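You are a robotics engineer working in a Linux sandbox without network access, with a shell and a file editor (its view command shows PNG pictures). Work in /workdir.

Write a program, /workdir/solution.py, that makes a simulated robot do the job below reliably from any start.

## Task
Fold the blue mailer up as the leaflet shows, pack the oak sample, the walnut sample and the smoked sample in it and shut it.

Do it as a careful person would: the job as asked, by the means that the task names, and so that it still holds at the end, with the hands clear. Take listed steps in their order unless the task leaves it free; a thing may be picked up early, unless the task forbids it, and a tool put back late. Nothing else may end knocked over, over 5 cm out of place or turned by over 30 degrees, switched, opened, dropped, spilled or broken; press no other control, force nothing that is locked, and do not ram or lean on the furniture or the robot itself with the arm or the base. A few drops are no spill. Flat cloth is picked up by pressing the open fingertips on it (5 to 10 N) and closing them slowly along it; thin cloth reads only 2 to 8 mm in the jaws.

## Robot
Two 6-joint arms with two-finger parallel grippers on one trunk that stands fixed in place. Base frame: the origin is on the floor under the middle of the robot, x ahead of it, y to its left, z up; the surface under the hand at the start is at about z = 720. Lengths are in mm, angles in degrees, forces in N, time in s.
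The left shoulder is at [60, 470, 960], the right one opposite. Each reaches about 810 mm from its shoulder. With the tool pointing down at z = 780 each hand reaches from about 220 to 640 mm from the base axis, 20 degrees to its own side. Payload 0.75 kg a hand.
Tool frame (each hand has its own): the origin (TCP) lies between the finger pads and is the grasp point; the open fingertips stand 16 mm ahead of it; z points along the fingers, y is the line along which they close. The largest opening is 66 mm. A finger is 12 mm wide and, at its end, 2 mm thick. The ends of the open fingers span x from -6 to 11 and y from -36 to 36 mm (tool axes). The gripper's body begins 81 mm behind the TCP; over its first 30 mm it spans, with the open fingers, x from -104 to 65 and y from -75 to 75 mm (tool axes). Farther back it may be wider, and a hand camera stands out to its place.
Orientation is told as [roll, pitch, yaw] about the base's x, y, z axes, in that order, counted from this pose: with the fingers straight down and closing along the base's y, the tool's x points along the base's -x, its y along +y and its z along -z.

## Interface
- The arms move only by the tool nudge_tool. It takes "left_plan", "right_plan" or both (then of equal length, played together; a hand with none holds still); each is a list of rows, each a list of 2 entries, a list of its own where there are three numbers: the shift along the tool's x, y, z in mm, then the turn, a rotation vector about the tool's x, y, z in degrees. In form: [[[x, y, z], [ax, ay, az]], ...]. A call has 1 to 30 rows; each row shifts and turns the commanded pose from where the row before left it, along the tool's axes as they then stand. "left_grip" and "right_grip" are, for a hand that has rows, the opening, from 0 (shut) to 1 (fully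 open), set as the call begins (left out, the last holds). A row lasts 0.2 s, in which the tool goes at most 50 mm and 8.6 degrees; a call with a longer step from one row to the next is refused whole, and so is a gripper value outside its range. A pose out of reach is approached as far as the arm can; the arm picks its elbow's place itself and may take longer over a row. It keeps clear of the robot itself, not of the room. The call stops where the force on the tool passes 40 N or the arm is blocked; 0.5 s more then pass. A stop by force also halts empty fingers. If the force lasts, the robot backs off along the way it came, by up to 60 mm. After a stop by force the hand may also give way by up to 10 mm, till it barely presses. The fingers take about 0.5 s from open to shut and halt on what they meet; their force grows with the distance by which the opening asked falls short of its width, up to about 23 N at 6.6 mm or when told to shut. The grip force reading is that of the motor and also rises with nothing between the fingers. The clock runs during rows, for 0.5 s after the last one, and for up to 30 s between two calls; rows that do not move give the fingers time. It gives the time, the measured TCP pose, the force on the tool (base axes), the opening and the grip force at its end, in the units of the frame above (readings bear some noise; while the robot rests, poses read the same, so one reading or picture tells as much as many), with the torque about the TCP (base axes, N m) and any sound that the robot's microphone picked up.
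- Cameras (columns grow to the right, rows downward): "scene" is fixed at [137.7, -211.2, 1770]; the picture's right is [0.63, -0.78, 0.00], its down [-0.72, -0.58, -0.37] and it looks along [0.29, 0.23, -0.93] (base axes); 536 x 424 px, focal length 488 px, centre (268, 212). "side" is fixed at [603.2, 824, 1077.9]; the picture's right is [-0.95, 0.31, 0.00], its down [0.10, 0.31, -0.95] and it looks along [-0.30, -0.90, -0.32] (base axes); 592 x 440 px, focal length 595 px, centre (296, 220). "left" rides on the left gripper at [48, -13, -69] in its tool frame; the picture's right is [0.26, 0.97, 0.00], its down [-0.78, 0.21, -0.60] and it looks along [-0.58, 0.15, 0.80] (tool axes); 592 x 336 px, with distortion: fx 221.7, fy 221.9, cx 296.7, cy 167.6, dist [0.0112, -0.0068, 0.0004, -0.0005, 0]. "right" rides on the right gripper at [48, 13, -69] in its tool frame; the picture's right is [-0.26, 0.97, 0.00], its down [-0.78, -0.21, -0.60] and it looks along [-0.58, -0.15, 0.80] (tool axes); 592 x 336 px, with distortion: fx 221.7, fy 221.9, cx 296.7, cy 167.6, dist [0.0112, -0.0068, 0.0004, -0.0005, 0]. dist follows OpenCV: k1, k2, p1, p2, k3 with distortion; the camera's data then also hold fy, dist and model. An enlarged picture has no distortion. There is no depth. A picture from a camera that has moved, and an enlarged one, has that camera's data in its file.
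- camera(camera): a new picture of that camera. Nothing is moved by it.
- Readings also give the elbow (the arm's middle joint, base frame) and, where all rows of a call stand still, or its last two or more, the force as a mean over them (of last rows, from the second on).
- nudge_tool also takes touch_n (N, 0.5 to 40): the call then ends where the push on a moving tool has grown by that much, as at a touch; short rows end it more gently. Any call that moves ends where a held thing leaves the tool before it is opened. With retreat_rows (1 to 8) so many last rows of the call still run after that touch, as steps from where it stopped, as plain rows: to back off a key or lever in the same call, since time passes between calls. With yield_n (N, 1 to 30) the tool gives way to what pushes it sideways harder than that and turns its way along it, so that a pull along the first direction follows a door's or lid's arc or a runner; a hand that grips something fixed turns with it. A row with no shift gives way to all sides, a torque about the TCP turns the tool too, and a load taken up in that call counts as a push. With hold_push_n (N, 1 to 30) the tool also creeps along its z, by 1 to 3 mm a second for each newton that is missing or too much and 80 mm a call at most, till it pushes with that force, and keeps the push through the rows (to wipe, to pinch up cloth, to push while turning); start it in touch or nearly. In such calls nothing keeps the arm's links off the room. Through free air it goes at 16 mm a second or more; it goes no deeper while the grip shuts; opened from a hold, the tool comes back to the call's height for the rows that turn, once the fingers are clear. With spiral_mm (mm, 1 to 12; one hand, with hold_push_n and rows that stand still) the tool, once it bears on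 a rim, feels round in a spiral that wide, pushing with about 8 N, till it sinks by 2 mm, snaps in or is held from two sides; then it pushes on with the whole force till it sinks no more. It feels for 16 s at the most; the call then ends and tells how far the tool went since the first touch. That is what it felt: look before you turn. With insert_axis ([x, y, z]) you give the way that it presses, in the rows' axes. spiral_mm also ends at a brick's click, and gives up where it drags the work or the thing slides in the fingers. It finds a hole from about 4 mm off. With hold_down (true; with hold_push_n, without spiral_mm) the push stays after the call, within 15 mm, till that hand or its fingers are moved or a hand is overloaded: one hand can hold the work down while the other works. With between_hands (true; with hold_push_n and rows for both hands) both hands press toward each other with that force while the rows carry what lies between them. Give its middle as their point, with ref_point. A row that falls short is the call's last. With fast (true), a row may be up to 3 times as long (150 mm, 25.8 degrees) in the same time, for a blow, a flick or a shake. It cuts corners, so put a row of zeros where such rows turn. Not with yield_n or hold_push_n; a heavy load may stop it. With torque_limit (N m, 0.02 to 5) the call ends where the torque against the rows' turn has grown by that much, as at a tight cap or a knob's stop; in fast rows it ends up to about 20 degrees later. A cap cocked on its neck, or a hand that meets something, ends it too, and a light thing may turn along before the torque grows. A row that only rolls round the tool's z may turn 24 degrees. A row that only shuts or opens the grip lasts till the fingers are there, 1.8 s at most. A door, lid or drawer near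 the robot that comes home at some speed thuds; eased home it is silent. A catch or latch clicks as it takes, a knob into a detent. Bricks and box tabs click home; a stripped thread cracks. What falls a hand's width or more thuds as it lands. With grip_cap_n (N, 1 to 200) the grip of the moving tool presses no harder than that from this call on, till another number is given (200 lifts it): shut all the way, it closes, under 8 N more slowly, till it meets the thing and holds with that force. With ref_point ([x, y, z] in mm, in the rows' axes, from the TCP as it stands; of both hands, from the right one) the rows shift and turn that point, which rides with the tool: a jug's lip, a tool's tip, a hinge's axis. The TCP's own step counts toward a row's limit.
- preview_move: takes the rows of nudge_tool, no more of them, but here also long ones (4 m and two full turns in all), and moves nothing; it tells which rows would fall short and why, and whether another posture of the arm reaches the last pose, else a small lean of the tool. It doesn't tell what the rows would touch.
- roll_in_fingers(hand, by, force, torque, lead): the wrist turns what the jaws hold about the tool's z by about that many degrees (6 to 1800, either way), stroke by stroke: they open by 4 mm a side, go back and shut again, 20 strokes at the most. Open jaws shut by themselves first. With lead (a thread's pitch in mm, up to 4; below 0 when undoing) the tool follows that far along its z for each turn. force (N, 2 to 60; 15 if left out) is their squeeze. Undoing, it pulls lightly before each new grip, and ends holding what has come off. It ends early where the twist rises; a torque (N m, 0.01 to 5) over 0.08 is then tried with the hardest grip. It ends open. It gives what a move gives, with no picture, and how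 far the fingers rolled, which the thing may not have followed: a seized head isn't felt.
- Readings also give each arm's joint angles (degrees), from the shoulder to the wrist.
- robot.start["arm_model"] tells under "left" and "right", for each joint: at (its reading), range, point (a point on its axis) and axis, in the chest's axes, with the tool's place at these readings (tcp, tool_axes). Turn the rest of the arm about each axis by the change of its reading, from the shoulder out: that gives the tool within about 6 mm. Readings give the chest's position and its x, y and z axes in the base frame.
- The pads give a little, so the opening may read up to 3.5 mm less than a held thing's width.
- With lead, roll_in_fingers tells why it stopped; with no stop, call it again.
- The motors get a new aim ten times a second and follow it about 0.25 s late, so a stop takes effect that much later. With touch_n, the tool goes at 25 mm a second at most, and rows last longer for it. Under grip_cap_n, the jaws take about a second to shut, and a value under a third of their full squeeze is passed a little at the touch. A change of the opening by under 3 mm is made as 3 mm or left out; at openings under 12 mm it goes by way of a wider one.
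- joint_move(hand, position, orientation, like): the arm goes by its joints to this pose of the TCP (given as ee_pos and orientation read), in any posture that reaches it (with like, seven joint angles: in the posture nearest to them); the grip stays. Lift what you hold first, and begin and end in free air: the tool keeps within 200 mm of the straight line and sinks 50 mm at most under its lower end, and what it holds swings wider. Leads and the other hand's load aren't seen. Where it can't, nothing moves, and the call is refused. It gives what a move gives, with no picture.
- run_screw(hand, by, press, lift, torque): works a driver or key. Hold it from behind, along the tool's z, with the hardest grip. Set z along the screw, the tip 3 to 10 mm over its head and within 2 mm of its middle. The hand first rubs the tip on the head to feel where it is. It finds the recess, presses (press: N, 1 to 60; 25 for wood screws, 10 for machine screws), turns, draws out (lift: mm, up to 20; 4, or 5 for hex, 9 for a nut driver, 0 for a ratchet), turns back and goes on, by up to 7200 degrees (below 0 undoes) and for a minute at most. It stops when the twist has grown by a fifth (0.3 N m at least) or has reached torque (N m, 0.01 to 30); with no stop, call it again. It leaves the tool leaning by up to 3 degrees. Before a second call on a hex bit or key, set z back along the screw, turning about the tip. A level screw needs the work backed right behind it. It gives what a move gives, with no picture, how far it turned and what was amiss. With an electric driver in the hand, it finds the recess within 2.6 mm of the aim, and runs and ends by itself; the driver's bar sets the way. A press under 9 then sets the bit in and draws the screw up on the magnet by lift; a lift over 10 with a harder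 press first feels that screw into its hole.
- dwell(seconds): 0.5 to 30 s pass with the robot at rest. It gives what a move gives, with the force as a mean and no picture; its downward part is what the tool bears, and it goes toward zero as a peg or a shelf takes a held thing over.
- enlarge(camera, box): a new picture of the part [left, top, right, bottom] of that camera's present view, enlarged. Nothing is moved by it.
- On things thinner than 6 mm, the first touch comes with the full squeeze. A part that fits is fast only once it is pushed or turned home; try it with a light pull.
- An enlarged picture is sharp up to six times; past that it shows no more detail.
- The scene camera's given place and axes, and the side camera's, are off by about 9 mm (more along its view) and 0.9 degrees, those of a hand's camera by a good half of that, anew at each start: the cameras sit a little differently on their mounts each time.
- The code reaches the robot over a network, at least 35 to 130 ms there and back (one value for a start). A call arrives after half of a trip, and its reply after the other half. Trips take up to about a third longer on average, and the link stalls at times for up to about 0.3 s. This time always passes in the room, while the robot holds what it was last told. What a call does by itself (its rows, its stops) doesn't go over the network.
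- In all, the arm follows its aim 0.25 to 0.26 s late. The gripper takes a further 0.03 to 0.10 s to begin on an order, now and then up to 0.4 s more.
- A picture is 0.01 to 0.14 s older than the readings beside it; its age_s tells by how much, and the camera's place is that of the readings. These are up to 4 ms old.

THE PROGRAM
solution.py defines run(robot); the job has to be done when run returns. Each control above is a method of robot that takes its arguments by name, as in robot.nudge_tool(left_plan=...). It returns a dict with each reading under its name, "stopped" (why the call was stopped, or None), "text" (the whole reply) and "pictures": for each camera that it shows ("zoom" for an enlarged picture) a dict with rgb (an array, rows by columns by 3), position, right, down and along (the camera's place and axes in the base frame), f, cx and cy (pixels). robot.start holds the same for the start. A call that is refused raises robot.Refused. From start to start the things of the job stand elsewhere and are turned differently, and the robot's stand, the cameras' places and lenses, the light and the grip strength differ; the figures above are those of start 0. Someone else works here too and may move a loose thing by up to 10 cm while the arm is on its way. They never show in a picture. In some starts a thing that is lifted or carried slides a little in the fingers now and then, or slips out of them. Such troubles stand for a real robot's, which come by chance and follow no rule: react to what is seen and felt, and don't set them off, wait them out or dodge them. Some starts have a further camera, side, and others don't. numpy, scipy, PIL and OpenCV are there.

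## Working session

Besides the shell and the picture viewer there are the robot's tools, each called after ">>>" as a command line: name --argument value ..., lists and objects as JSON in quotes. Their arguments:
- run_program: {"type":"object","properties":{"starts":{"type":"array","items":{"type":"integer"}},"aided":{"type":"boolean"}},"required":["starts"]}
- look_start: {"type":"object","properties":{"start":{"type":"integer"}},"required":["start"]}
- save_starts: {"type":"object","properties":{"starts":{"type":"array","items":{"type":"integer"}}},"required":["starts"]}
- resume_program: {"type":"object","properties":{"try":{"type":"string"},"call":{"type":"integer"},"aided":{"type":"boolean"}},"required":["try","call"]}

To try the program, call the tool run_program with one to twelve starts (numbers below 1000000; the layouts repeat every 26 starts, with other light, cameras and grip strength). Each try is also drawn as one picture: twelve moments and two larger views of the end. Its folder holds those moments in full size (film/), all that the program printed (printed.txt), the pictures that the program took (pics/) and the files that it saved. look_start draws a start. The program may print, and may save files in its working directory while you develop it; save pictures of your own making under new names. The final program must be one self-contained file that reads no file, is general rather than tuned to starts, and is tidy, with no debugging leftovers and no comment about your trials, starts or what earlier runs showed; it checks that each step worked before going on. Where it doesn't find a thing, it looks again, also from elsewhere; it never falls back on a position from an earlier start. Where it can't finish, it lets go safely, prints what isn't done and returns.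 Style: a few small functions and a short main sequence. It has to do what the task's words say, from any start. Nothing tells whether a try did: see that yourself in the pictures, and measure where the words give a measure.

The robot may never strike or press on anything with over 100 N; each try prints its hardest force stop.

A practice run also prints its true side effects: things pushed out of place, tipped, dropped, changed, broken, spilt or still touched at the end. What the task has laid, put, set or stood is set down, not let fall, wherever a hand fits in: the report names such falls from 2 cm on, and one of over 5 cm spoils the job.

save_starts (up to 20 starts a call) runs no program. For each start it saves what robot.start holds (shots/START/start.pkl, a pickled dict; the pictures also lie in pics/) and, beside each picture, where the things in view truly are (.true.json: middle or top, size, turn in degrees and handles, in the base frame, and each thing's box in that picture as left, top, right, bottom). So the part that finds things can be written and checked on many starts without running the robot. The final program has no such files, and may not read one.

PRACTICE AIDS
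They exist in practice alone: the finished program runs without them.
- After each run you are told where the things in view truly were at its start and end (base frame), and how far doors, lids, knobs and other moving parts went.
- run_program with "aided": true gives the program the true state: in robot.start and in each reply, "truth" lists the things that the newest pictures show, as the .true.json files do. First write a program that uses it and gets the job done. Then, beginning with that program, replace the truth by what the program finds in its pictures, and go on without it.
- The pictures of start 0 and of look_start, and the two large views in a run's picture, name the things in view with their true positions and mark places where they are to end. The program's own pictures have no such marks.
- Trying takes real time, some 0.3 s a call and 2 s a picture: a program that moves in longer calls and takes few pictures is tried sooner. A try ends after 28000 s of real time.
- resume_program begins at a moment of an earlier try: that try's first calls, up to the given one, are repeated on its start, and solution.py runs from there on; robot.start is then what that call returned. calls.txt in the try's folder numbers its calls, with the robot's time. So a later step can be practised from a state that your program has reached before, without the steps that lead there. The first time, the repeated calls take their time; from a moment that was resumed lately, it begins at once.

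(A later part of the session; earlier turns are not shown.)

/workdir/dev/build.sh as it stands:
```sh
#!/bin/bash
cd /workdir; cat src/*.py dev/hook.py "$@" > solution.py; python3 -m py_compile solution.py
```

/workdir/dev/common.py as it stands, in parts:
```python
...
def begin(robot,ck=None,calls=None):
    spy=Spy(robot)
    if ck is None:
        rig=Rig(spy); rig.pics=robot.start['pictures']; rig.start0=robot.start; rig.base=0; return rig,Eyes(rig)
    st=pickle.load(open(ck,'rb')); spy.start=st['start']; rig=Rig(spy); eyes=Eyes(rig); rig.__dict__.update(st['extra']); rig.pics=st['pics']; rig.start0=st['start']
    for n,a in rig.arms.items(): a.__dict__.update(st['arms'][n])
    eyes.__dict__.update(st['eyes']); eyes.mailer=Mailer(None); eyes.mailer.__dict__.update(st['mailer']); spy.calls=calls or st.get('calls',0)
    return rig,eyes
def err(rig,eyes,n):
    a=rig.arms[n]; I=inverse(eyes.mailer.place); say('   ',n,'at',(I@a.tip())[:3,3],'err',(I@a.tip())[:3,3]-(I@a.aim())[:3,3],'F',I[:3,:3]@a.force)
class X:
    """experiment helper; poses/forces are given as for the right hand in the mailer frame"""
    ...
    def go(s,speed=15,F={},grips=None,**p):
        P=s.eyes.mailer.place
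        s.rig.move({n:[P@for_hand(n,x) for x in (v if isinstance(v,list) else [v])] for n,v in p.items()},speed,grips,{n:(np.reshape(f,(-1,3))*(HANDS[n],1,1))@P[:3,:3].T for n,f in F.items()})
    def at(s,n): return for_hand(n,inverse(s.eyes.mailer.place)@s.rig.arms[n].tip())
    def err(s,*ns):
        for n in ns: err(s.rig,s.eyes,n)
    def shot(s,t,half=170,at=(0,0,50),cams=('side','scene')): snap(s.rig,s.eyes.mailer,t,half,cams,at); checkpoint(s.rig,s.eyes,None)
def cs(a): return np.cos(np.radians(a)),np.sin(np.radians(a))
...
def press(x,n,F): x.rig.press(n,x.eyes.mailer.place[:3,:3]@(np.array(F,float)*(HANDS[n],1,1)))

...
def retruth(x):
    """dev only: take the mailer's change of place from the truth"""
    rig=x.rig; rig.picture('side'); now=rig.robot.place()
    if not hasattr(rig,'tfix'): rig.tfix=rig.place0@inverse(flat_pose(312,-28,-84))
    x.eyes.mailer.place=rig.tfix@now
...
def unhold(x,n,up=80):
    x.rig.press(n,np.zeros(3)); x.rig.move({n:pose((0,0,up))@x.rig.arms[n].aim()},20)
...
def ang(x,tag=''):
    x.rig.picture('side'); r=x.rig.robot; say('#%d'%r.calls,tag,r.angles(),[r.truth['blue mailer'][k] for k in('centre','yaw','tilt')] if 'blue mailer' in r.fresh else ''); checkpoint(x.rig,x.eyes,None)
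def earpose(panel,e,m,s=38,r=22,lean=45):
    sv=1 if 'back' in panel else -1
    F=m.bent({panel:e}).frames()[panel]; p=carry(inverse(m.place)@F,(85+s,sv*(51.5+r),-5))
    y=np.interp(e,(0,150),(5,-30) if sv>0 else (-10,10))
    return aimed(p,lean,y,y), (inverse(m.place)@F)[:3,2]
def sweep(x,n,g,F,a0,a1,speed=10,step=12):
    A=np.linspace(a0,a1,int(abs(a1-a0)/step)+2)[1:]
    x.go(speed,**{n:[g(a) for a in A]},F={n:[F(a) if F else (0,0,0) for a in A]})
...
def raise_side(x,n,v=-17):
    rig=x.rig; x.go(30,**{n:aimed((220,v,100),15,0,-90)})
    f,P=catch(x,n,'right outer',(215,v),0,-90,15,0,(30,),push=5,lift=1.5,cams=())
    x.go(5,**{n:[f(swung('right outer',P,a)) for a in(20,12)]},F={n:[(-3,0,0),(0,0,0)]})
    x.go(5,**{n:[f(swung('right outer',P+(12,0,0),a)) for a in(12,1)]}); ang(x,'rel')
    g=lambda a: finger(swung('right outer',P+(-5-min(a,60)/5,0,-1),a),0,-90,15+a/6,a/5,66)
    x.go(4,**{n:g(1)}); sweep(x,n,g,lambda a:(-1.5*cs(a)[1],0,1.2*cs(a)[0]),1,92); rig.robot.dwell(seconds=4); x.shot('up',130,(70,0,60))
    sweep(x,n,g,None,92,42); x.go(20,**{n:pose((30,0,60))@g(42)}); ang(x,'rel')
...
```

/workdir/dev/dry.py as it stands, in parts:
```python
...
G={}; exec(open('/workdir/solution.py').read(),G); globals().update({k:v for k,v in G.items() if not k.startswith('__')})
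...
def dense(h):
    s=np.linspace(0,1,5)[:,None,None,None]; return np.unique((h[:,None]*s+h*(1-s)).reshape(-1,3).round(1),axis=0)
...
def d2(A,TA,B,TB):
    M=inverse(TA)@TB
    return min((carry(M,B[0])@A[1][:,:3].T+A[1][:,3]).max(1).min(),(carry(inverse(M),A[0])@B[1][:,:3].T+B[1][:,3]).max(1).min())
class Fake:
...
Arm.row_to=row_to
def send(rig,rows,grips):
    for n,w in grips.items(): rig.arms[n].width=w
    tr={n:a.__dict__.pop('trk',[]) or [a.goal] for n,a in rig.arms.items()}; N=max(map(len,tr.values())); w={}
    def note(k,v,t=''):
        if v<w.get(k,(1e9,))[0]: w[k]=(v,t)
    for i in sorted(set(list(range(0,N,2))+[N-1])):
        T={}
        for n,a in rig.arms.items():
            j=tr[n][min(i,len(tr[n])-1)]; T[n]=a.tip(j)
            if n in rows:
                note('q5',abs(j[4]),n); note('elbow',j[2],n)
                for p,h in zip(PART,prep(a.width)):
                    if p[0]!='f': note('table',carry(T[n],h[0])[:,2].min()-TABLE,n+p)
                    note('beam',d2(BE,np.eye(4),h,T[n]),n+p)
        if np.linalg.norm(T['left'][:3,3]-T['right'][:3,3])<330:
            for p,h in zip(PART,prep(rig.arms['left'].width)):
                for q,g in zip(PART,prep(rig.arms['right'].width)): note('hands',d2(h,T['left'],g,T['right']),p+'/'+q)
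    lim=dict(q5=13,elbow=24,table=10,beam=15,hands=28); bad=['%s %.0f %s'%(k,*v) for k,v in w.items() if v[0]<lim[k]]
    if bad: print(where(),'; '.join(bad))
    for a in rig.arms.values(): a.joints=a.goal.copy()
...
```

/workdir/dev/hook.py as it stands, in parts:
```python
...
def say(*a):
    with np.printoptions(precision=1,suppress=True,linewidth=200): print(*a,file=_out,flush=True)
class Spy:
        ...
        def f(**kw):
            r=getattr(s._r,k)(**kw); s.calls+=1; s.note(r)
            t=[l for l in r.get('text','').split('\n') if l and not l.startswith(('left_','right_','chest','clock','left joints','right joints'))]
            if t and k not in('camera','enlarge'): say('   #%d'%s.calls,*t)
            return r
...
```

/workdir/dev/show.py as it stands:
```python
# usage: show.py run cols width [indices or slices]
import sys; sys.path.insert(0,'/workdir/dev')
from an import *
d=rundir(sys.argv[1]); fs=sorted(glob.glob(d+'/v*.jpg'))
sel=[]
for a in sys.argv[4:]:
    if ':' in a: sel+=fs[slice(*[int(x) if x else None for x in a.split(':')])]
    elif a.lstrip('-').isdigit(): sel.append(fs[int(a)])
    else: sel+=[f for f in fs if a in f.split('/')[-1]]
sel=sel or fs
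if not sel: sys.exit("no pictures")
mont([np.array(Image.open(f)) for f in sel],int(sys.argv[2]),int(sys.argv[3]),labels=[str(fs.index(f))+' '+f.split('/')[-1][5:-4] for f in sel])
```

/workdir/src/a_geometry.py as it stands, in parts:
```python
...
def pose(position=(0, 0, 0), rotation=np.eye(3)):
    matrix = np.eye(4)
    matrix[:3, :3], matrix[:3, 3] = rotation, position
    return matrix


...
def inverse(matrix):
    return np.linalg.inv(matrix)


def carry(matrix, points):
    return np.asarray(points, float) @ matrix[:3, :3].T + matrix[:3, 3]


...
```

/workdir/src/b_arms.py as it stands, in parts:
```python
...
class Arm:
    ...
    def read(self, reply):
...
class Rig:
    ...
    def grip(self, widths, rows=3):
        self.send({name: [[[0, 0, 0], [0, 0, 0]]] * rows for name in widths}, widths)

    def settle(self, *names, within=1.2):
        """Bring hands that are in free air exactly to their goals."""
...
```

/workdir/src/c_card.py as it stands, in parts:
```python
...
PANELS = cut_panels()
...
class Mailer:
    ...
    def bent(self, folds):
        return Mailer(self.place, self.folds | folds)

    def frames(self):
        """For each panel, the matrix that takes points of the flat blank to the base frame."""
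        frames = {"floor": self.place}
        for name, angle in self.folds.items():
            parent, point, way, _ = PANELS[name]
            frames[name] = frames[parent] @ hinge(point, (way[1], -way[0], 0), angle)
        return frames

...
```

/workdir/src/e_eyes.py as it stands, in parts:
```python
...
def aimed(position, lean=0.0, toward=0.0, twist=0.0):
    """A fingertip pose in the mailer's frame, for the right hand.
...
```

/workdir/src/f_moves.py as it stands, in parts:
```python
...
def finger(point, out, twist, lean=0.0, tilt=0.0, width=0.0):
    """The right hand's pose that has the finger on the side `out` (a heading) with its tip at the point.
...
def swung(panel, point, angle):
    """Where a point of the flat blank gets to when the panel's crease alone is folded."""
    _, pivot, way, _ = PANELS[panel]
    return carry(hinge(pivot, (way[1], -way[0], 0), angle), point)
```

View /workdir/start0/pics/000_scene.png

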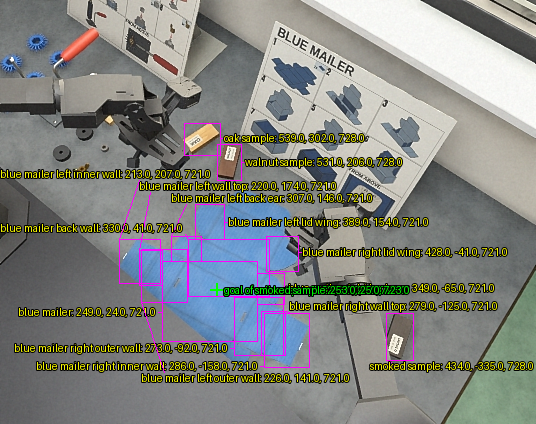

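```bash
cd /workdir; cat runs/030_start25/log.txt; ls runs/030_start25; cat runs/027_start25/log.txt; python3 dev/show.py 030 3 520
```

```text
#143 at bw=38.8 fw=130.2 lfe=-0.8 liw=0.6 lwt=-0.6 rfe=-0.8 [[386.0, -8.0, 722.0], -85.0, 0]
    right at [21.4 -0.8 39.4] err [ 2.2 -0.  -2.6] F [ 7.  -9.6  5.1]
#145 at bw=38.8 fw=135.4 lfe=-1.1 liw=0.6 lwt=-0.6 rfe=-1.2 [[386.0, -8.0, 722.0], -85.0, 0]
    right at [21.4  1.9 36.6] err [ 2.2 -0.8 -2. ] F [ 6.3 -8.4 11.3]
#147 at bw=38.8 fw=140.1 lfe=-6.5 liw=0.6 lwt=-0.6 rfe=-6.5 [[386.0, -8.0, 721.0], -85.0, 0]
    right at [21.1  4.4 33.6] err [ 1.9 -1.5 -1.2] F [ 7.9 -9.1 14.9]
#149 at bw=38.8 fw=145.0 lfe=-17.3 liw=0.6 lwt=-0.6 rfe=-17.3 [[386.0, -8.0, 721.0], -85.0, 0]
    right at [21.5  6.5 31.1] err [ 2.2 -2.1  0.4] F [ 2.5 -4.3 19.9]
#151 at bw=38.8 fw=149.4 lfe=-28.0 liw=0.6 lwt=-0.6 rfe=-28.0 [[386.0, -8.0, 721.0], -85.0, 0]
    right at [21.5  6.5 31.1] err [ 2.2 -2.1  0.4] F [ 2.5 -4.3 19.9]
#153 held bw=38.8 fw=154.4 lfe=-50.0 liw=0.6 lwt=-0.6 rfe=-50.0 [[386.0, -8.0, 721.0], -85.0, 0]
#156 rel fw=91.2 lfe=-22.6 liw=0.6 lwt=-0.6 rfe=-22.6 [[386.0, -8.0, 722.0], -85.0, 0]
#164 rel lfe=-22.6 liw=0.5 lwt=-0.5 lid=1.2 rlw=8.6 [[386.0, -8.0, 721.0], -85.0, 0]
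#166 under bw=67.8 lfe=-22.6 liw=0.5 lwt=-0.5 lid=1.2 rlw=8.6 box [[386.0, -8.0, 721.0], -85.0, 0]
#168 132 lfe=-22.6 liw=0.5 lwt=-0.5 lid=3.7 rfe=-22.6 rlw=9.4 box [[386.0, -8.0, 722.0], -85.0, 0]
#170 slid bw=135.6 fw=91.2 lbe=-1.6 liw=0.5 lwt=-0.5 lid=1.1 rbe=-1.6 rfe=-22.6 rlw=8.4 box [[386.0, -8.0, 721.0], -85.0, 0]
    right at [52.6 12.6 32.1] err [-3.5  1.8  4.9] F [-8.5 11.4 10.8]
#172 at bw=144.5 fw=91.1 lbe=-17.2 liw=0.5 lwt=-0.5 lid=1.1 rbe=-17.2 rfe=-22.6 rlw=8.4 [[385.0, -8.0, 721.0], -85.0, 0]
    right at [52.6 12.6 32.1] err [-3.5  1.8  4.9] F [-8.5 11.4 10.8]
#174 held bw=145.9 fw=91.1 lbe=-22.0 liw=0.5 lwt=-0.5 lid=1.1 rbe=-22.0 rfe=-22.6 rlw=8.4 box [[385.0, -8.0, 721.0], -85.0, 0]
#179 rel lbe=-8.4 lfe=-22.6 liw=0.5 lwt=-0.4 rbe=-8.4 rlw=8.5 box [[383.0, -9.0, 722.0], -86.0, 0]
#186 held bw=71.2 fw=81.9 lbe=-8.4 lfe=-22.6 liw=0.5 lwt=-0.5 rbe=-8.4 rfe=155.2 row=-0.5 [[383.0, -9.0, 722.0], -86.0, 0]
#189 rel lbe=-8.4 lfe=-22.6 liw=0.5 lwt=-0.5 rbe=-8.4 rfe=90.8 rlw=16.0 [[383.0, -9.0, 722.0], -86.0, 0]
#195 held bw=74.3 fw=81.8 lbe=-8.4 liw=0.5 lwt=-0.5 rbe=153.2 rfe=91.3 rlw=15.9 rwt=0.3 [[383.0, -9.0, 721.0], -86.0, 0]
#198 rel lbe=-8.4 lfe=-22.5 liw=0.5 lwt=-0.5 rbe=89.5 rfe=90.8 rlw=15.9 rwt=0.3 [[383.0, -9.0, 722.0], -86.0, 0]
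#215 held bw=74.2 fw=78.4 lbe=-8.4 lfe=165.4 lwt=-0.3 rbe=89.4 rfe=90.7 riw=0.9 rwt=-0.8 [[393.0, -11.0, 722.0], -88.0, 0]
#218 rel lbe=-8.4 lfe=97.1 liw=0.3 lwt=-0.3 rbe=89.4 rfe=90.7 riw=0.9 rlw=15.9 rwt=-0.8 [[393.0, -11.0, 722.0], -88.0, 0]
#224 held bw=84.4 lbe=37.1 lfe=97.0 lwt=-0.3 rbe=89.4 rfe=90.7 riw=0.9 rwt=-0.8 [[393.0, -11.0, 722.0], -88.0, 0]
#227 rel lbe=37.1 lfe=78.9 liw=0.3 lwt=-0.3 rbe=89.4 rfe=90.7 riw=0.9 rwt=-0.8 [[393.0, -11.0, 722.0], -88.0, 0]
#229 ears lbe=37.1 lfe=78.9 liw=0.3 lwt=-0.3 rbe=89.4 rfe=90.7 riw=0.9 rwt=-0.8 box [[393.0, -11.0, 722.0], -88.0, 0]
calls.txt
ck_143.pkl
ck_145.pkl
ck_147.pkl
ck_149.pkl
ck_151.pkl
ck_153.pkl
ck_156.pkl
ck_164.pkl
ck_166.pkl
ck_168.pkl
ck_170.pkl
ck_172.pkl
ck_174.pkl
ck_179.pkl
ck_186.pkl
ck_189.pkl
ck_195.pkl
ck_198.pkl
ck_215.pkl
ck_218.pkl
ck_224.pkl
ck_227.pkl
ck_229.pkl
film
film.png
joints.pkl
log.txt
pics
printed.txt
solution.py
v001_under.jpg
v002_132.jpg
v003_slid.jpg
v004_held.jpg
v005_rel.jpg
v006_rel.jpg
v007_ears.jpg
v008_ears.jpg
#174 ear90 bw=74.2 fw=77.8 lfe=-0.7 rfe=94.2 rlw=8.5 [[386.0, -9.0, 721.0], -85.0, 0]
#177 held bw=74.1 fw=71.2 lfe=-0.7 lid=1.2 rfe=155.0 [[386.0, -9.0, 721.0], -85.0, 0]
#180 rel bw=74.1 fw=71.2 lfe=-0.7 lid=1.2 rfe=90.6 [[386.0, -9.0, 721.0], -85.0, 0]
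#184 ear90 bw=74.3 fw=71.2 lfe=-0.7 rbe=93.7 rfe=90.6 rlw=8.5 [[386.0, -9.0, 721.0], -85.0, 0]
#187 held bw=66.2 fw=71.2 lfe=-0.7 lid=0.5 rbe=150.3 rfe=90.6 rlw=8.5 [[386.0, -9.0, 721.0], -85.0, 0]
#190 rel bw=66.2 fw=71.2 lfe=-0.7 rbe=87.6 rfe=90.6 rlw=8.5 [[386.0, -9.0, 721.0], -85.0, 0]
#193 tapped bw=78.9 fw=71.2 lfe=-0.7 lid=-3.2 rbe=87.6 rfe=90.6 rlw=25.5 [[388.0, -8.0, 721.0], -84.0, 0]
#195 rel bw=68.0 fw=71.2 lfe=-0.7 rbe=87.6 rfe=90.6 rlw=16.0 [[388.0, -8.0, 721.0], -84.0, 0]
#198 tapped bw=68.0 fw=90.7 lfe=-0.7 lid=-1.6 rbe=87.6 rfe=90.6 [[388.0, -8.0, 721.0], -84.0, 0]
#200 rel bw=68.0 fw=78.6 lfe=-0.7 rbe=87.6 rfe=90.6 [[388.0, -8.0, 721.0], -84.0, 0]
landed [2.9 2.1 0.8]
butted [-0.4  3.1  1.1] -0.37812518814919827
    left at [-18.8   0.    6.3] err [-0.8  0.   1.8] F [-0.6  1.6 24.9]
    right at [182.8 -16.6  10.1] err [-0.3  3.4  1.3] F [13.5 -6.5  3.2]
    right at [151.8 -24.9  76.6] err [-14.9  -4.9   4.2] F [ 1.4 -0.1 -5.7]
#210 lift30 bw=68.0 fw=78.6 lfe=-0.7 rbe=87.6 rfe=90.6 riw=-0.6 rwt=2.5 box [[388.0, -8.0, 721.0], -84.0, 0]
#213 rel bw=68.0 fw=78.6 lfe=-0.7 rbe=87.6 rfe=90.6 riw=-0.6 rwt=2.5 [[388.0, -8.0, 721.0], -84.0, 0]
#218 up bw=68.0 fw=78.6 lfe=-0.7 rbe=87.6 rfe=90.5 riw=7.1 rlw=15.9 row=85.4 rwt=11.7 box [[388.0, -8.0, 721.0], -84.0, 0]
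#221 rel bw=68.0 fw=78.6 lfe=-0.7 lid=-1.6 rbe=87.5 rfe=90.5 riw=2.6 rwt=6.3 [[388.0, -8.0, 721.0], -84.0, 0]
#226 p45 bw=68.0 fw=78.2 lfe=-0.7 rbe=101.9 rfe=115.1 riw=13.8 rlw=15.9 row=94.6 rwt=25.2 box [[388.0, -8.0, 721.0], -84.0, 0]
#229 p100 bw=67.8 fw=78.2 lfe=-0.7 rbe=102.4 rfe=105.2 riw=34.3 rlw=15.9 row=93.2 rwt=65.9 box [[388.0, -8.0, 721.0], -84.0, 0]
#234 free bw=67.7 fw=78.0 rbe=102.4 rfe=103.2 riw=33.1 rlw=15.9 row=92.8 rwt=67.6 box [[388.0, -7.0, 721.0], -84.0, 0]
#237 p120 bw=67.1 fw=78.0 rbe=96.4 rfe=96.4 riw=67.7 rlw=15.9 row=90.9 rwt=66.5 box [[388.0, -8.0, 721.0], -84.0, 0]
    right at [70.5 -3.9 25.9] err [-1.5 -1.5 -2.2] F [-0.9 -0.7  4.6]
#240 w38 bw=66.9 fw=78.0 rbe=88.8 rfe=89.0 riw=83.4 rlw=15.9 row=88.2 rwt=65.4 box [[390.0, -6.0, 721.0], -84.0, 0]
    right at [74.1 -3.  21.8] err [-3.9 -0.6 -0.2] F [-3.3  0.8  4.8]
#243 w26 bw=66.8 fw=78.0 rbe=89.2 rfe=89.2 riw=100.1 rlw=15.9 row=89.1 rwt=61.6 box [[391.0, -5.0, 721.0], -84.0, 0]
   #244 stopped in row 2 (right hand): the held thing left the tool; the commanded pose is now the measured one
TROUBLE stopped in row 2 (right hand): the held thing left the tool; the commanded pose is now the measured one
```

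View /workdir/dev/a.png

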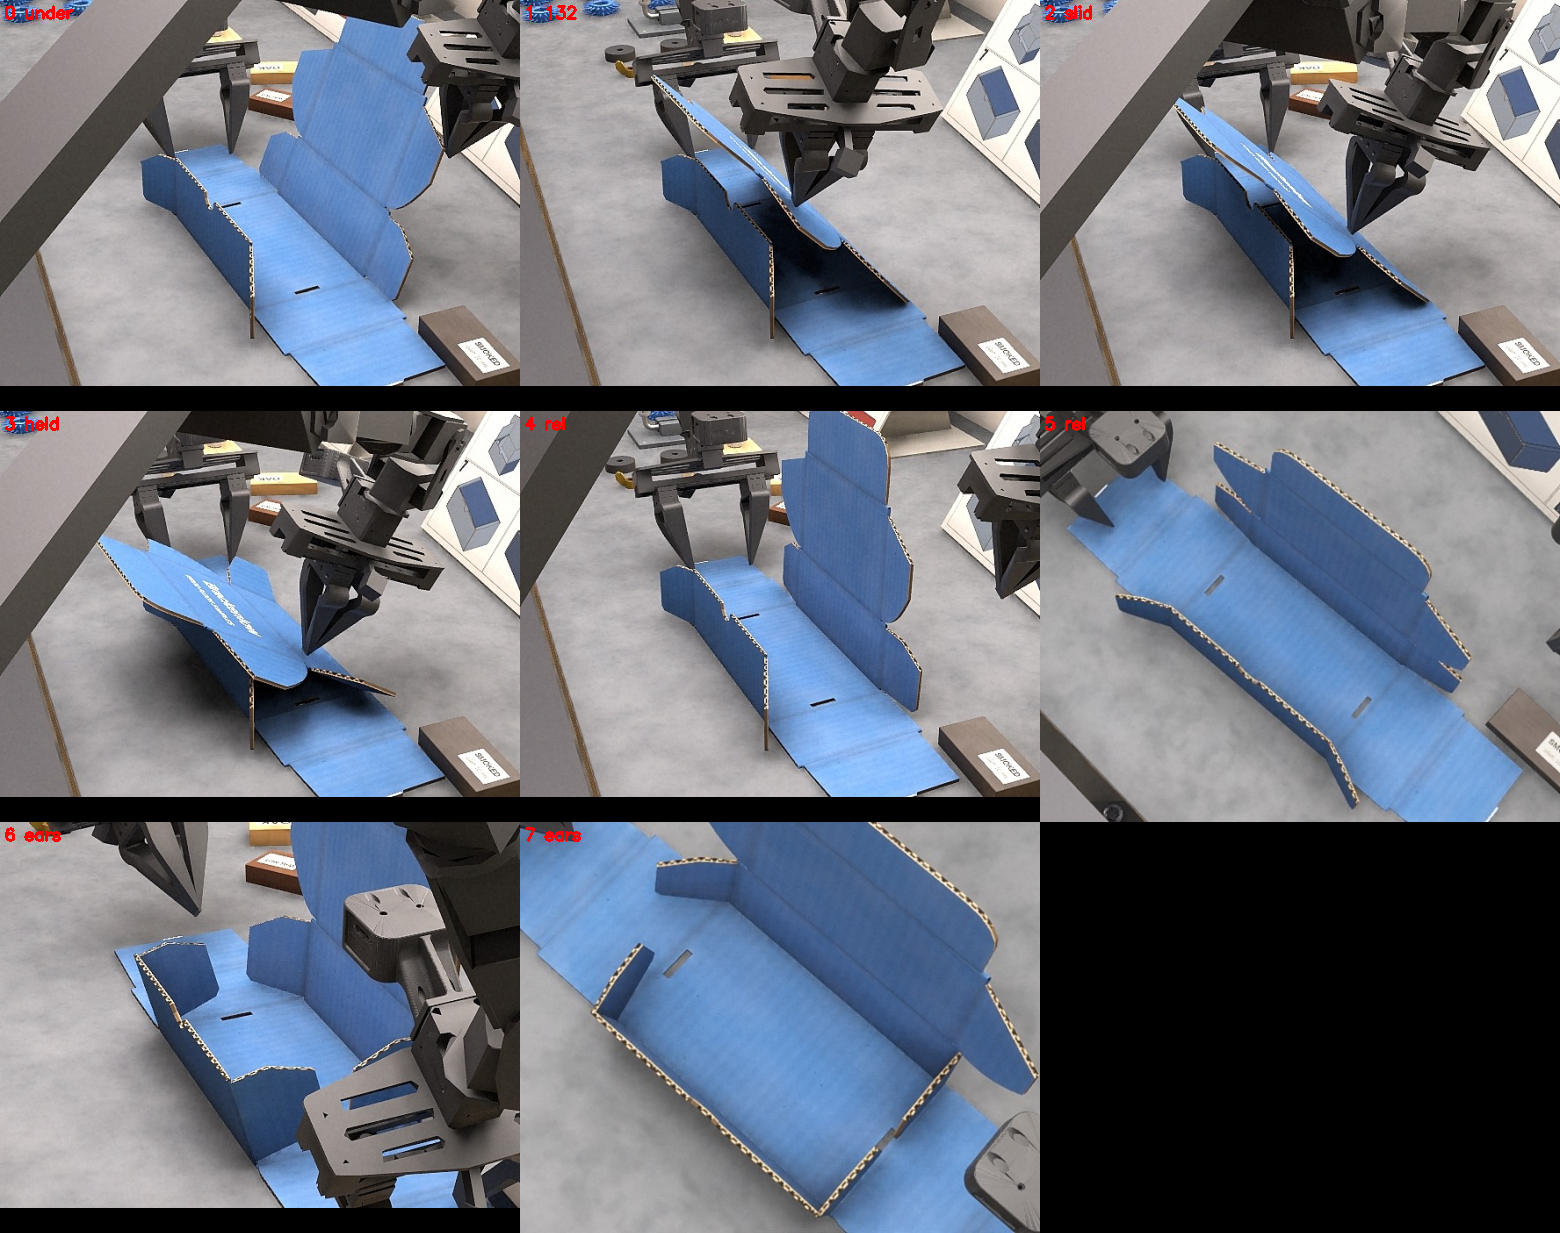

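```bash
cd /workdir; cat >> dev/common.py <<'EOF'
def ear2(x,n,which,r=16,s=32,top=153,hold=5):
    m=x.eyes.mailer; panel='right %s ear'%which; sv=1 if which=='back' else -1
    def g(e):
        F=inverse(m.place)@m.bent({panel:e}).frames()[panel]; y=np.interp(e,(0,150),(5,-30) if sv>0 else (-10,2))
        return aimed(carry(F,(85+s,sv*(51.5+r),-5)),45,y,y)
    F=lambda e: 1.5*earpose(panel,e,m)[1]
    x.go(30,**{n:[aimed((200,0,100),45),pose((60,0,15))@g(-50)]},grips={n:0}); x.go(10,**{n:g(-50)})
    sweep(x,n,g,F,-50,top,6); x.rig.robot.dwell(seconds=hold); ang(x,'held')
    sweep(x,n,g,None,top,70); x.go(15,**{n:pose((70,0,20))@g(70)}); ang(x,'rel')
def backtap(x,n,top=98):
    b=lambda a: finger(swung('back',(95,178,-1),a),90,0,10,25,50)
    x.go(30,**{n:[aimed((220,60,150),25),pose((70,0,0))@b(60)]},grips={n:50}); x.go(10,**{n:b(60)})
    sweep(x,n,b,lambda a:(0,-1,0),60,top,6); ang(x,'tapped')
    sweep(x,n,b,None,top,74,2); x.go(20,**{n:pose((80,0,0))@b(70)}); ang(x,'rel')
def pinch_front(x,n,u=48,z=36,force=10):
    p=aimed((u,-51.5,z),18,0,-180)
    x.go(30,**{n:[aimed((190,-60,140),18,0,-90),pose((-5,0,70))@p]},grips={n:40}); x.go(10,**{n:p}); x.rig.settle(n); x.rig.grip({n:0},5); say('pinch',x.rig.arms[n].width); press(x,n,(0,0,-force))
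def roll2(x,n,v=0,tilt=25):
    rig=x.rig
    g=lambda u,z,lean,w: finger((u,v,z),180,-90,-lean,tilt,w)
    pl=lambda a: swung('right outer',(190,v,-4),a)[::2]
    x.go(20,**{n:[g(230,140,20,50),g(225,65,25,50)]},grips={n:50})
    x.go(8,**{n:[g(*pl(a),30,50) for a in(32,50,65,80,90)]},F={n:(-1,0,0)})
    arc=lambda p,d=38: (85-d*cs(p)[1]+4*cs(p)[0],63+d*cs(p)[0]+4*cs(p)[1])
    x.go(6,**{n:[g(*arc(p),30,50) for p in(15,30,45)]},F={n:(-2,0,-1)}); ang(x,'p45')
    x.go(6,**{n:[g(*arc(p),30,50) for p in(60,75,90,100)]},F={n:(-1,0,-3)}); x.shot('p100',110,(70,0,60))
    o='left' if n=='right' else 'right'; press(x,o,(0,0,0)); rig.grip({o:30},3); x.go(20,**{o:[pose((5,0,60))@x.at(o),pose((150,0,110))@x.at(o)]}); ang(x,'free')
    x.go(4,**{n:[g(43,48,15,50),g(42,35,0,50)]},F={n:(0,0,-3)}); x.shot('p120',110,(70,0,60))
    for w,z in((38,28),(26,24),(14,24)):
        x.go(4,**{n:g(91-w,z,0,w)},F={n:(0,0,-1)},grips={n:w}); x.err(n); ang(x,'w%d'%w)
    x.go(4,**{n:g(85,24,0,0)},F={n:(0,0,0)},grips={n:0}); rig.grip({n:0},5); say('width',rig.arms[n].width); x.shot('shut',110,(70,0,60),('side',))
    rig.grip({n:30},3); x.shot('open',110,(70,0,60))
EOF
cat > dev/e18.py <<'EOF'
@safe
def run(robot):
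    rig,eyes=begin(robot,'/workdir/runs/030_start25/ck_229.pkl'); x=X(rig,eyes); retruth(x)
    eyes.mailer.folds.update(front=80,back=82)
    ear2(x,'left','back'); retruth(x); backtap(x,'left'); retruth(x)
    unhold(x,'right',40); x.go(20,right=aimed((230,-20,110),15,0,-60)); retruth(x)
    pinch_front(x,'left'); x.shot('pinched'); retruth(x)
    raise_side(x,'right'); retruth(x); roll2(x,'right')
EOF
dev/build.sh dev/common.py dev/e18.py; python3 dev/dry.py
```

```text
L851[raise_side(x,'right'); retruth(x); roll2(x,'r] q5 12 right
L851[raise_side(x,'right'); retruth(x); roll2(x,'r] q5 7 right
L851[raise_side(x,'right'); retruth(x); roll2(x,'r] q5 5 right
L851[raise_side(x,'right'); retruth(x); roll2(x,'r] q5 3 right
L851[raise_side(x,'right'); retruth(x); roll2(x,'r] the right hand cannot reach [400. -72. 764.]
TROUBLE the right hand cannot reach [400. -72. 764.]
dry done
```

```bash
cd /workdir; python3 - <<'EOF'
s=open('dev/dry.py').read()
s=s.replace("def send(rig,rows,grips):","""EY=[]
if 'begin' in G:
    _bg=G['begin']
    def bg(*a,**k):
        r=_bg(*a,**k); EY.append(r[1]); return r
    G['begin']=bg
_P={k:(lambda h:(dense(h),ConvexHull(h).equations))(np.array([(u,v,z) for u,v in PANELS[k][3] for z in(0,3)])) for k in PANELS}
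def send(rig,rows,grips):
    m=EY[0].mailer if EY else None; FR={k:f for k,f in m.frames().items() if f[2,2]<0.99} if m else {}""")
s=s.replace("                    note('beam'","""                    for k,f in FR.items():
                        if p[0]!='f': note('card',d2(_P[k],f,h,T[n]),n+' '+p+'/'+k)
                        elif k in('front','back','lid'): note('finger',d2(_P[k],f,h,T[n]),n+' '+p+'/'+k)
                    note('beam'""")
s=s.replace("if n in rows:\n                note('q5'","if n in rows:\n                note('q6',175-abs(j[5]),n); note('q5'")
s=s.replace("lim=dict(","lim=dict(q6=8,card=6,finger=3,")
open('dev/dry.py','w').write(s)
s=open('dev/common.py').read()
i=s.index('def roll2')
s=s[:i]+'''def roll2(x,n,v=-6,tilt=-12,L=12,tw=90):
    rig=x.rig
    g=lambda u,z,lean,w: finger((u,v,z),180,tw,-lean,tilt,w)
    x.go(25,**{n:[aimed((250,-20,150),5,0,0),g(215,140,5,60),g(205,75,L,60)]},grips={n:60})
    x.go(8,**{n:[g(*p,L,60) for p in((165,82),(140,95),(110,105),(94,103))]},F={n:(-1,0,0)}); ang(x,'upright')
    arc=lambda p,d=38: (85-d*cs(p)[1]+4*cs(p)[0],63+d*cs(p)[0]+4*cs(p)[1])
    x.go(6,**{n:[g(*arc(p),L,60) for p in(15,30,45)]},F={n:(-2,0,-1)}); x.shot('p45',110,(70,0,60),('side',))
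    o='left' if n=='right' else 'right'
    x.go(6,**{n:[g(*arc(p),L,60) for p in(60,75)]},F={n:(-1,0,-3)}); ang(x,'p75')
    press(x,o,(0,0,0)); rig.grip({o:30},3); x.go(20,**{o:[pose((5,0,60))@x.at(o),pose((150,0,110))@x.at(o)]}); ang(x,'free')
    x.go(4,**{n:[g(*arc(90),L,60),g(43,48,8,60),g(42,35,0,60)]},F={n:(0,0,-3)}); x.shot('p120',110,(70,0,60))
    for w,z in((40,28),(26,24),(14,24)):
        x.go(4,**{n:g(91-w,z,0,w)},F={n:(0,0,-1)},grips={n:w}); x.err(n); ang(x,'w%d'%w)
    x.go(4,**{n:g(85,24,0,0)},F={n:(0,0,0)},grips={n:0}); rig.grip({n:0},5); say('width',rig.arms[n].width); x.shot('shut',110,(70,0,60),('side',))
    rig.grip({n:30},3); x.shot('open',110,(70,0,60))
'''
open('dev/common.py','w').write(s)
s=open('dev/e18.py').read().replace("    pinch_front","    eyes.mailer.folds.update(front=90,back=86); pinch_front").replace("; retruth(x); roll2","; retruth(x)\n    roll2")
open('dev/e18.py','w').write(s)
EOF
dev/build.sh dev/common.py dev/e18.py; python3 dev/dry.py
```

```text
L848[ear2(x,'left','back'); retruth(x); backtap(x,] card -2 left D405/left wing
L848[ear2(x,'left','back'); retruth(x); backtap(x,] card 0 left D405/left wing
L850[eyes.mailer.folds.update(front=90,back=86); p] finger -2 left f-/front
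L850[eyes.mailer.folds.update(front=90,back=86); p] finger -2 left f-/front
L852[roll2(x,'right')] finger -2 left f-/front
dry done
```

```bash
cd /workdir; sed -i 's/y=np.interp(e,(0,150),(5,-30) if sv>0 else (-10,2))/y=np.interp(e,(-30,60,150),(5,-22,-35)) if sv>0 else np.interp(e,(0,150),(-10,2))/' dev/common.py; dev/build.sh dev/common.py dev/e18.py; python3 dev/dry.py
```

```text
L848[ear2(x,'left','back'); retruth(x); backtap(x,] card -2 left D405/left wing
L848[ear2(x,'left','back'); retruth(x); backtap(x,] the left hand cannot reach [414.  61. 741.]
TROUBLE the left hand cannot reach [414.  61. 741.]
dry done
```

>>> resume_program --try "030_start25" --call 229 --aided true

```text
start 25: the program ran to its end; ended at 479 s after 81 calls; force stops 0; side effects: post box right side is still touched; post box right inner is still touched; picture: runs/031_start25/film.png
truly, at the start (base frame, mm): blue mailer middle [312.0, -28.0, 721.0], turned -84.0 degrees; oak sample middle [549.0, 376.0, 728.0], turned 162.0 degrees; blue mailer inside top [316.0, -27.0, 723.0], turned -84.0 degrees; walnut sample middle [514.0, 273.0, 728.0], turned 127.0 degrees; smoked sample middle [447.0, -216.0, 728.0], turned -90.0 degrees; blue mailer right outer wall middle [324.0, -146.0, 721.0], turned to -0.0 degrees (shut 90.0, open 0.0); blue mailer back wall middle [393.0, -19.0, 721.0], turned to -0.0 degrees (shut 90.0, open 0.0); blue mailer right back ear middle [403.0, -126.0, 721.0], turned to 0.0 degrees (shut 90.0, open 0.0); blue mailer right wall top middle [327.0, -180.0, 721.0], turned to -0.0 degrees (shut 90.0, open 0.0); blue mailer front wall middle [230.0, -36.0, 721.0], turned to 0.0 degrees (shut 90.0, open 0.0); blue mailer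 right front ear middle [242.0, -143.0, 721.0], turned to -0.0 degrees (shut 90.0, open 0.0); blue mailer right inner wall middle [330.0, -212.0, 721.0], turned to -0.0 degrees (shut 90.0, open 0.0); blue mailer lid middle [473.0, -11.0, 721.0], turned to -0.0 degrees (shut 90.0, open 0.0); blue mailer right lid wing middle [483.0, -110.0, 721.0], turned to 0.0 degrees (shut 90.0, open 0.0); blue mailer left inner wall middle [293.0, 157.0, 721.0], turned to -0.0 degrees (shut 90.0, open 0.0); blue mailer left back ear middle [381.0, 87.0, 721.0], turned to 0.0 degrees (shut 90.0, open 0.0)
truly, at the end (base frame, mm): blue mailer middle [400.0, -14.0, 721.0], turned -86.0 degrees; oak sample middle [549.0, 376.0, 728.0], turned 162.0 degrees; blue mailer inside top [404.0, -14.0, 723.0], turned -86.0 degrees; walnut sample middle [514.0, 273.0, 728.0], turned 127.0 degrees; smoked sample middle [471.0, -215.0, 728.0], turned -91.0 degrees; blue mailer right inner wall middle [405.0, -85.0, 758.0], turned to 86.5 degrees (shut 90.0, open 0.0); blue mailer right front ear middle [377.0, -101.0, 750.0], turned to 89.3 degrees (shut 90.0, open 0.0); blue mailer right outer wall middle [406.0, -103.0, 752.0], turned to 88.0 degrees (shut 90.0, open 0.0); blue mailer right wall top middle [406.0, -101.0, 784.0], turned to 69.3 degrees (shut 90.0, open 0.0); blue mailer right back ear middle [438.0, -97.0, 753.0], turned to 89.2 degrees (shut 90.0, open 0.0); blue mailer front wall middle [349.0, -18.0, 752.0], turned to 90.3 degrees (shut 90.0, open 0.0); blue mailer back wall middle [455.0, -11.0, 752.0], turned to 84.5 degrees (shut 90.0, open 0.0); blue mailer right lid wing middle [462.0, -109.0, 833.0], turned to 15.8 degrees (shut 90.0, open 0.0); blue mailer lid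 middle [462.0, -10.0, 832.0], turned to 0.4 degrees (shut 90.0, open 0.0); blue mailer left front ear middle [366.0, 69.0, 750.0], turned to 89.7 degrees (shut 90.0, open 0.0); blue mailer left inner wall middle [388.0, 171.0, 722.0], turned to 0.2 degrees (shut 90.0, open 0.0)
truly, parts that move: blue mailer right outer wall turns from 90 (shut) to 0 (open) degrees: -0 at the start, -0.7 to 90.5 on the way, 88 at the end; blue mailer back wall turns from 90 (shut) to 0 (open) degrees: -0 at the start, -0 to 145.9 on the way, 84.5 at the end; blue mailer right back ear turns from 90 (shut) to 0 (open) degrees: 0 at the start, -22 to 153.2 on the way, 89.2 at the end; blue mailer right wall top turns from 90 (shut) to 0 (open) degrees: -0 at the start, -0.8 to 96.4 on the way, 69.3 at the end; blue mailer front wall turns from 90 (shut) to 0 (open) degrees: 0 at the start, 0 to 154.4 on the way, 90.3 at the end; blue mailer right front ear turns from 90 (shut) to 0 (open) degrees: -0 at the start, -50 to 155.3 on the way, 89.3 at the end; blue mailer right inner wall turns from 90 (shut) to 0 (open) degrees: -0 at the start, -0 to 110.5 on the way, 86.5 at the end; blue mailer lid turns from 90 (shut) to 0 (open) degrees: -0 at the start, -0.2 to 7.7 on the way, 0.4 at the end
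```

```bash
cd /workdir; cat runs/031_start25/log.txt; python3 dev/show.py 031 3 520
```

```text
#236 held bw=73.6 lbe=151.9 lfe=86.7 lwt=-0.3 rbe=89.4 rfe=90.7 riw=0.9 rwt=-0.8 [[393.0, -11.0, 722.0], -88.0, 0]
#239 rel lbe=88.6 lfe=89.7 liw=0.3 lwt=-0.3 rbe=89.4 rfe=90.7 riw=0.9 rwt=-0.8 [[393.0, -11.0, 722.0], -88.0, 0]
#244 tapped lbe=88.6 lfe=89.7 llw=4.8 lid=7.7 rbe=89.4 rfe=90.7 riw=0.9 rlw=15.9 rwt=-0.8 [[393.0, -11.0, 722.0], -88.0, 0]
#247 rel lbe=88.6 liw=0.3 llw=1.5 lwt=-0.3 rbe=89.4 rfe=90.7 riw=1.0 rlw=15.9 row=-0.3 rwt=-0.7 [[393.0, -11.0, 722.0], -88.0, 0]
pinch 1.8
#259 pinched bw=83.7 fw=89.8 lbe=88.5 lfe=89.7 liw=0.3 llw=1.4 lwt=-0.3 lid=0.9 rfe=90.7 riw=0.5 box [[394.0, -9.0, 722.0], -88.0, 0]
landed [ 4.  -0.8  1. ]
butted [-1.1  0.2  1.1] -1.1055359207724678
    left at [-47.7 -52.3  35.3] err [-0.7 -0.8 -0.7] F [ 3.7  1.4 15.4]
    right at [182.1 -16.3  10.2] err [-1.   0.7  1.3] F [11.4 -7.1  5. ]
    right at [152.7 -21.5  74.3] err [-14.1  -4.5   1.9] F [ 1.1 -0.4 -6.2]
#270 lift30 bw=83.7 fw=90.3 lbe=88.5 lfe=89.7 rbe=89.3 rfe=90.7 rlw=15.9 row=0.9 box [[394.0, -6.0, 722.0], -88.0, 0]
#273 rel bw=83.7 fw=90.3 lbe=88.5 lfe=89.7 lwt=-0.3 rbe=89.3 rfe=90.7 row=0.9 [[394.0, -6.0, 722.0], -88.0, 0]
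#278 up fw=90.2 lbe=88.5 lfe=89.7 lid=0.8 rfe=90.6 riw=5.5 rlw=15.9 row=86.8 rwt=6.1 box [[395.0, -5.0, 722.0], -87.0, 0]
#281 rel bw=83.7 fw=90.2 lbe=88.5 lfe=89.7 llw=1.3 lwt=-0.3 lid=0.8 riw=1.4 rlw=15.8 rwt=1.4 [[395.0, -5.0, 722.0], -87.0, 0]
#286 upright bw=83.6 fw=90.3 lbe=88.5 lfe=89.7 rbe=89.3 rfe=90.6 riw=4.1 rlw=15.8 row=86.9 rwt=4.6 [[396.0, -3.0, 722.0], -86.0, 0]
#288 p45 fw=90.3 lbe=88.5 lfe=89.7 lid=0.8 rbe=90.4 rfe=90.6 riw=12.7 rlw=15.8 row=90.4 rwt=34.8 box [[396.0, -3.0, 721.0], -86.0, 0]
#290 p75 fw=90.3 lbe=88.5 lfe=89.7 lid=0.8 rbe=90.4 rfe=90.6 riw=12.5 rlw=15.8 row=90.4 rwt=64.9 [[396.0, -3.0, 721.0], -86.0, 0]
#294 free bw=83.6 fw=90.3 llw=1.3 lid=0.8 rbe=90.2 rfe=90.6 riw=10.4 rlw=15.8 row=90.4 rwt=66.0 [[397.0, -1.0, 721.0], -86.0, 0]
#297 p120 bw=84.0 fw=90.3 llw=1.3 lid=0.8 rbe=89.5 rfe=90.6 riw=40.9 rlw=15.8 row=88.4 rwt=93.0 box [[397.0, -1.0, 721.0], -86.0, 0]
    right at [70.6  2.7 29.3] err [-0.5  2.9  0.1] F [ 6.1 -5.8  4.3]
#299 w40 bw=84.2 fw=90.3 lfe=89.7 llw=1.3 lid=0.7 rbe=89.5 rfe=89.5 riw=48.5 rlw=15.8 row=88.5 rwt=93.4 [[399.0, -3.0, 721.0], -86.0, 0]
    right at [76.2  2.4 23.9] err [-1.8  2.5 -1.3] F [-9.9  5.8 -2.9]
#301 w26 bw=85.3 fw=90.3 llw=1.3 lid=0.5 rbe=89.3 rfe=89.4 riw=63.5 rlw=15.8 row=89.1 rwt=96.4 [[399.0, -3.0, 721.0], -86.0, 0]
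   #302 stopped in row 2 (right hand): the held thing left the tool; the commanded pose is now the measured one
    right at [84.9 -0.8 22.4] err [ 0.9 -0.6 -2.9] F [-7.9  7.8 -3.9]
#304 w14 bw=85.1 fw=90.3 llw=1.3 lid=0.5 rbe=89.5 rfe=89.5 riw=107.0 rlw=15.8 row=89.7 rwt=70.5 [[399.0, -4.0, 721.0], -86.0, 0]
width 8.2
#307 shut bw=85.1 fw=90.3 llw=1.3 lid=0.5 rbe=89.5 rfe=89.5 riw=110.5 rlw=15.8 row=90.0 rwt=69.6 box [[400.0, -6.0, 722.0], -87.0, 0]
#310 open bw=84.5 fw=90.3 lfe=89.7 lid=0.4 rbe=89.2 rfe=89.3 riw=86.5 rlw=15.8 row=88.0 rwt=69.3 box [[400.0, -14.0, 721.0], -86.0, 0]
```

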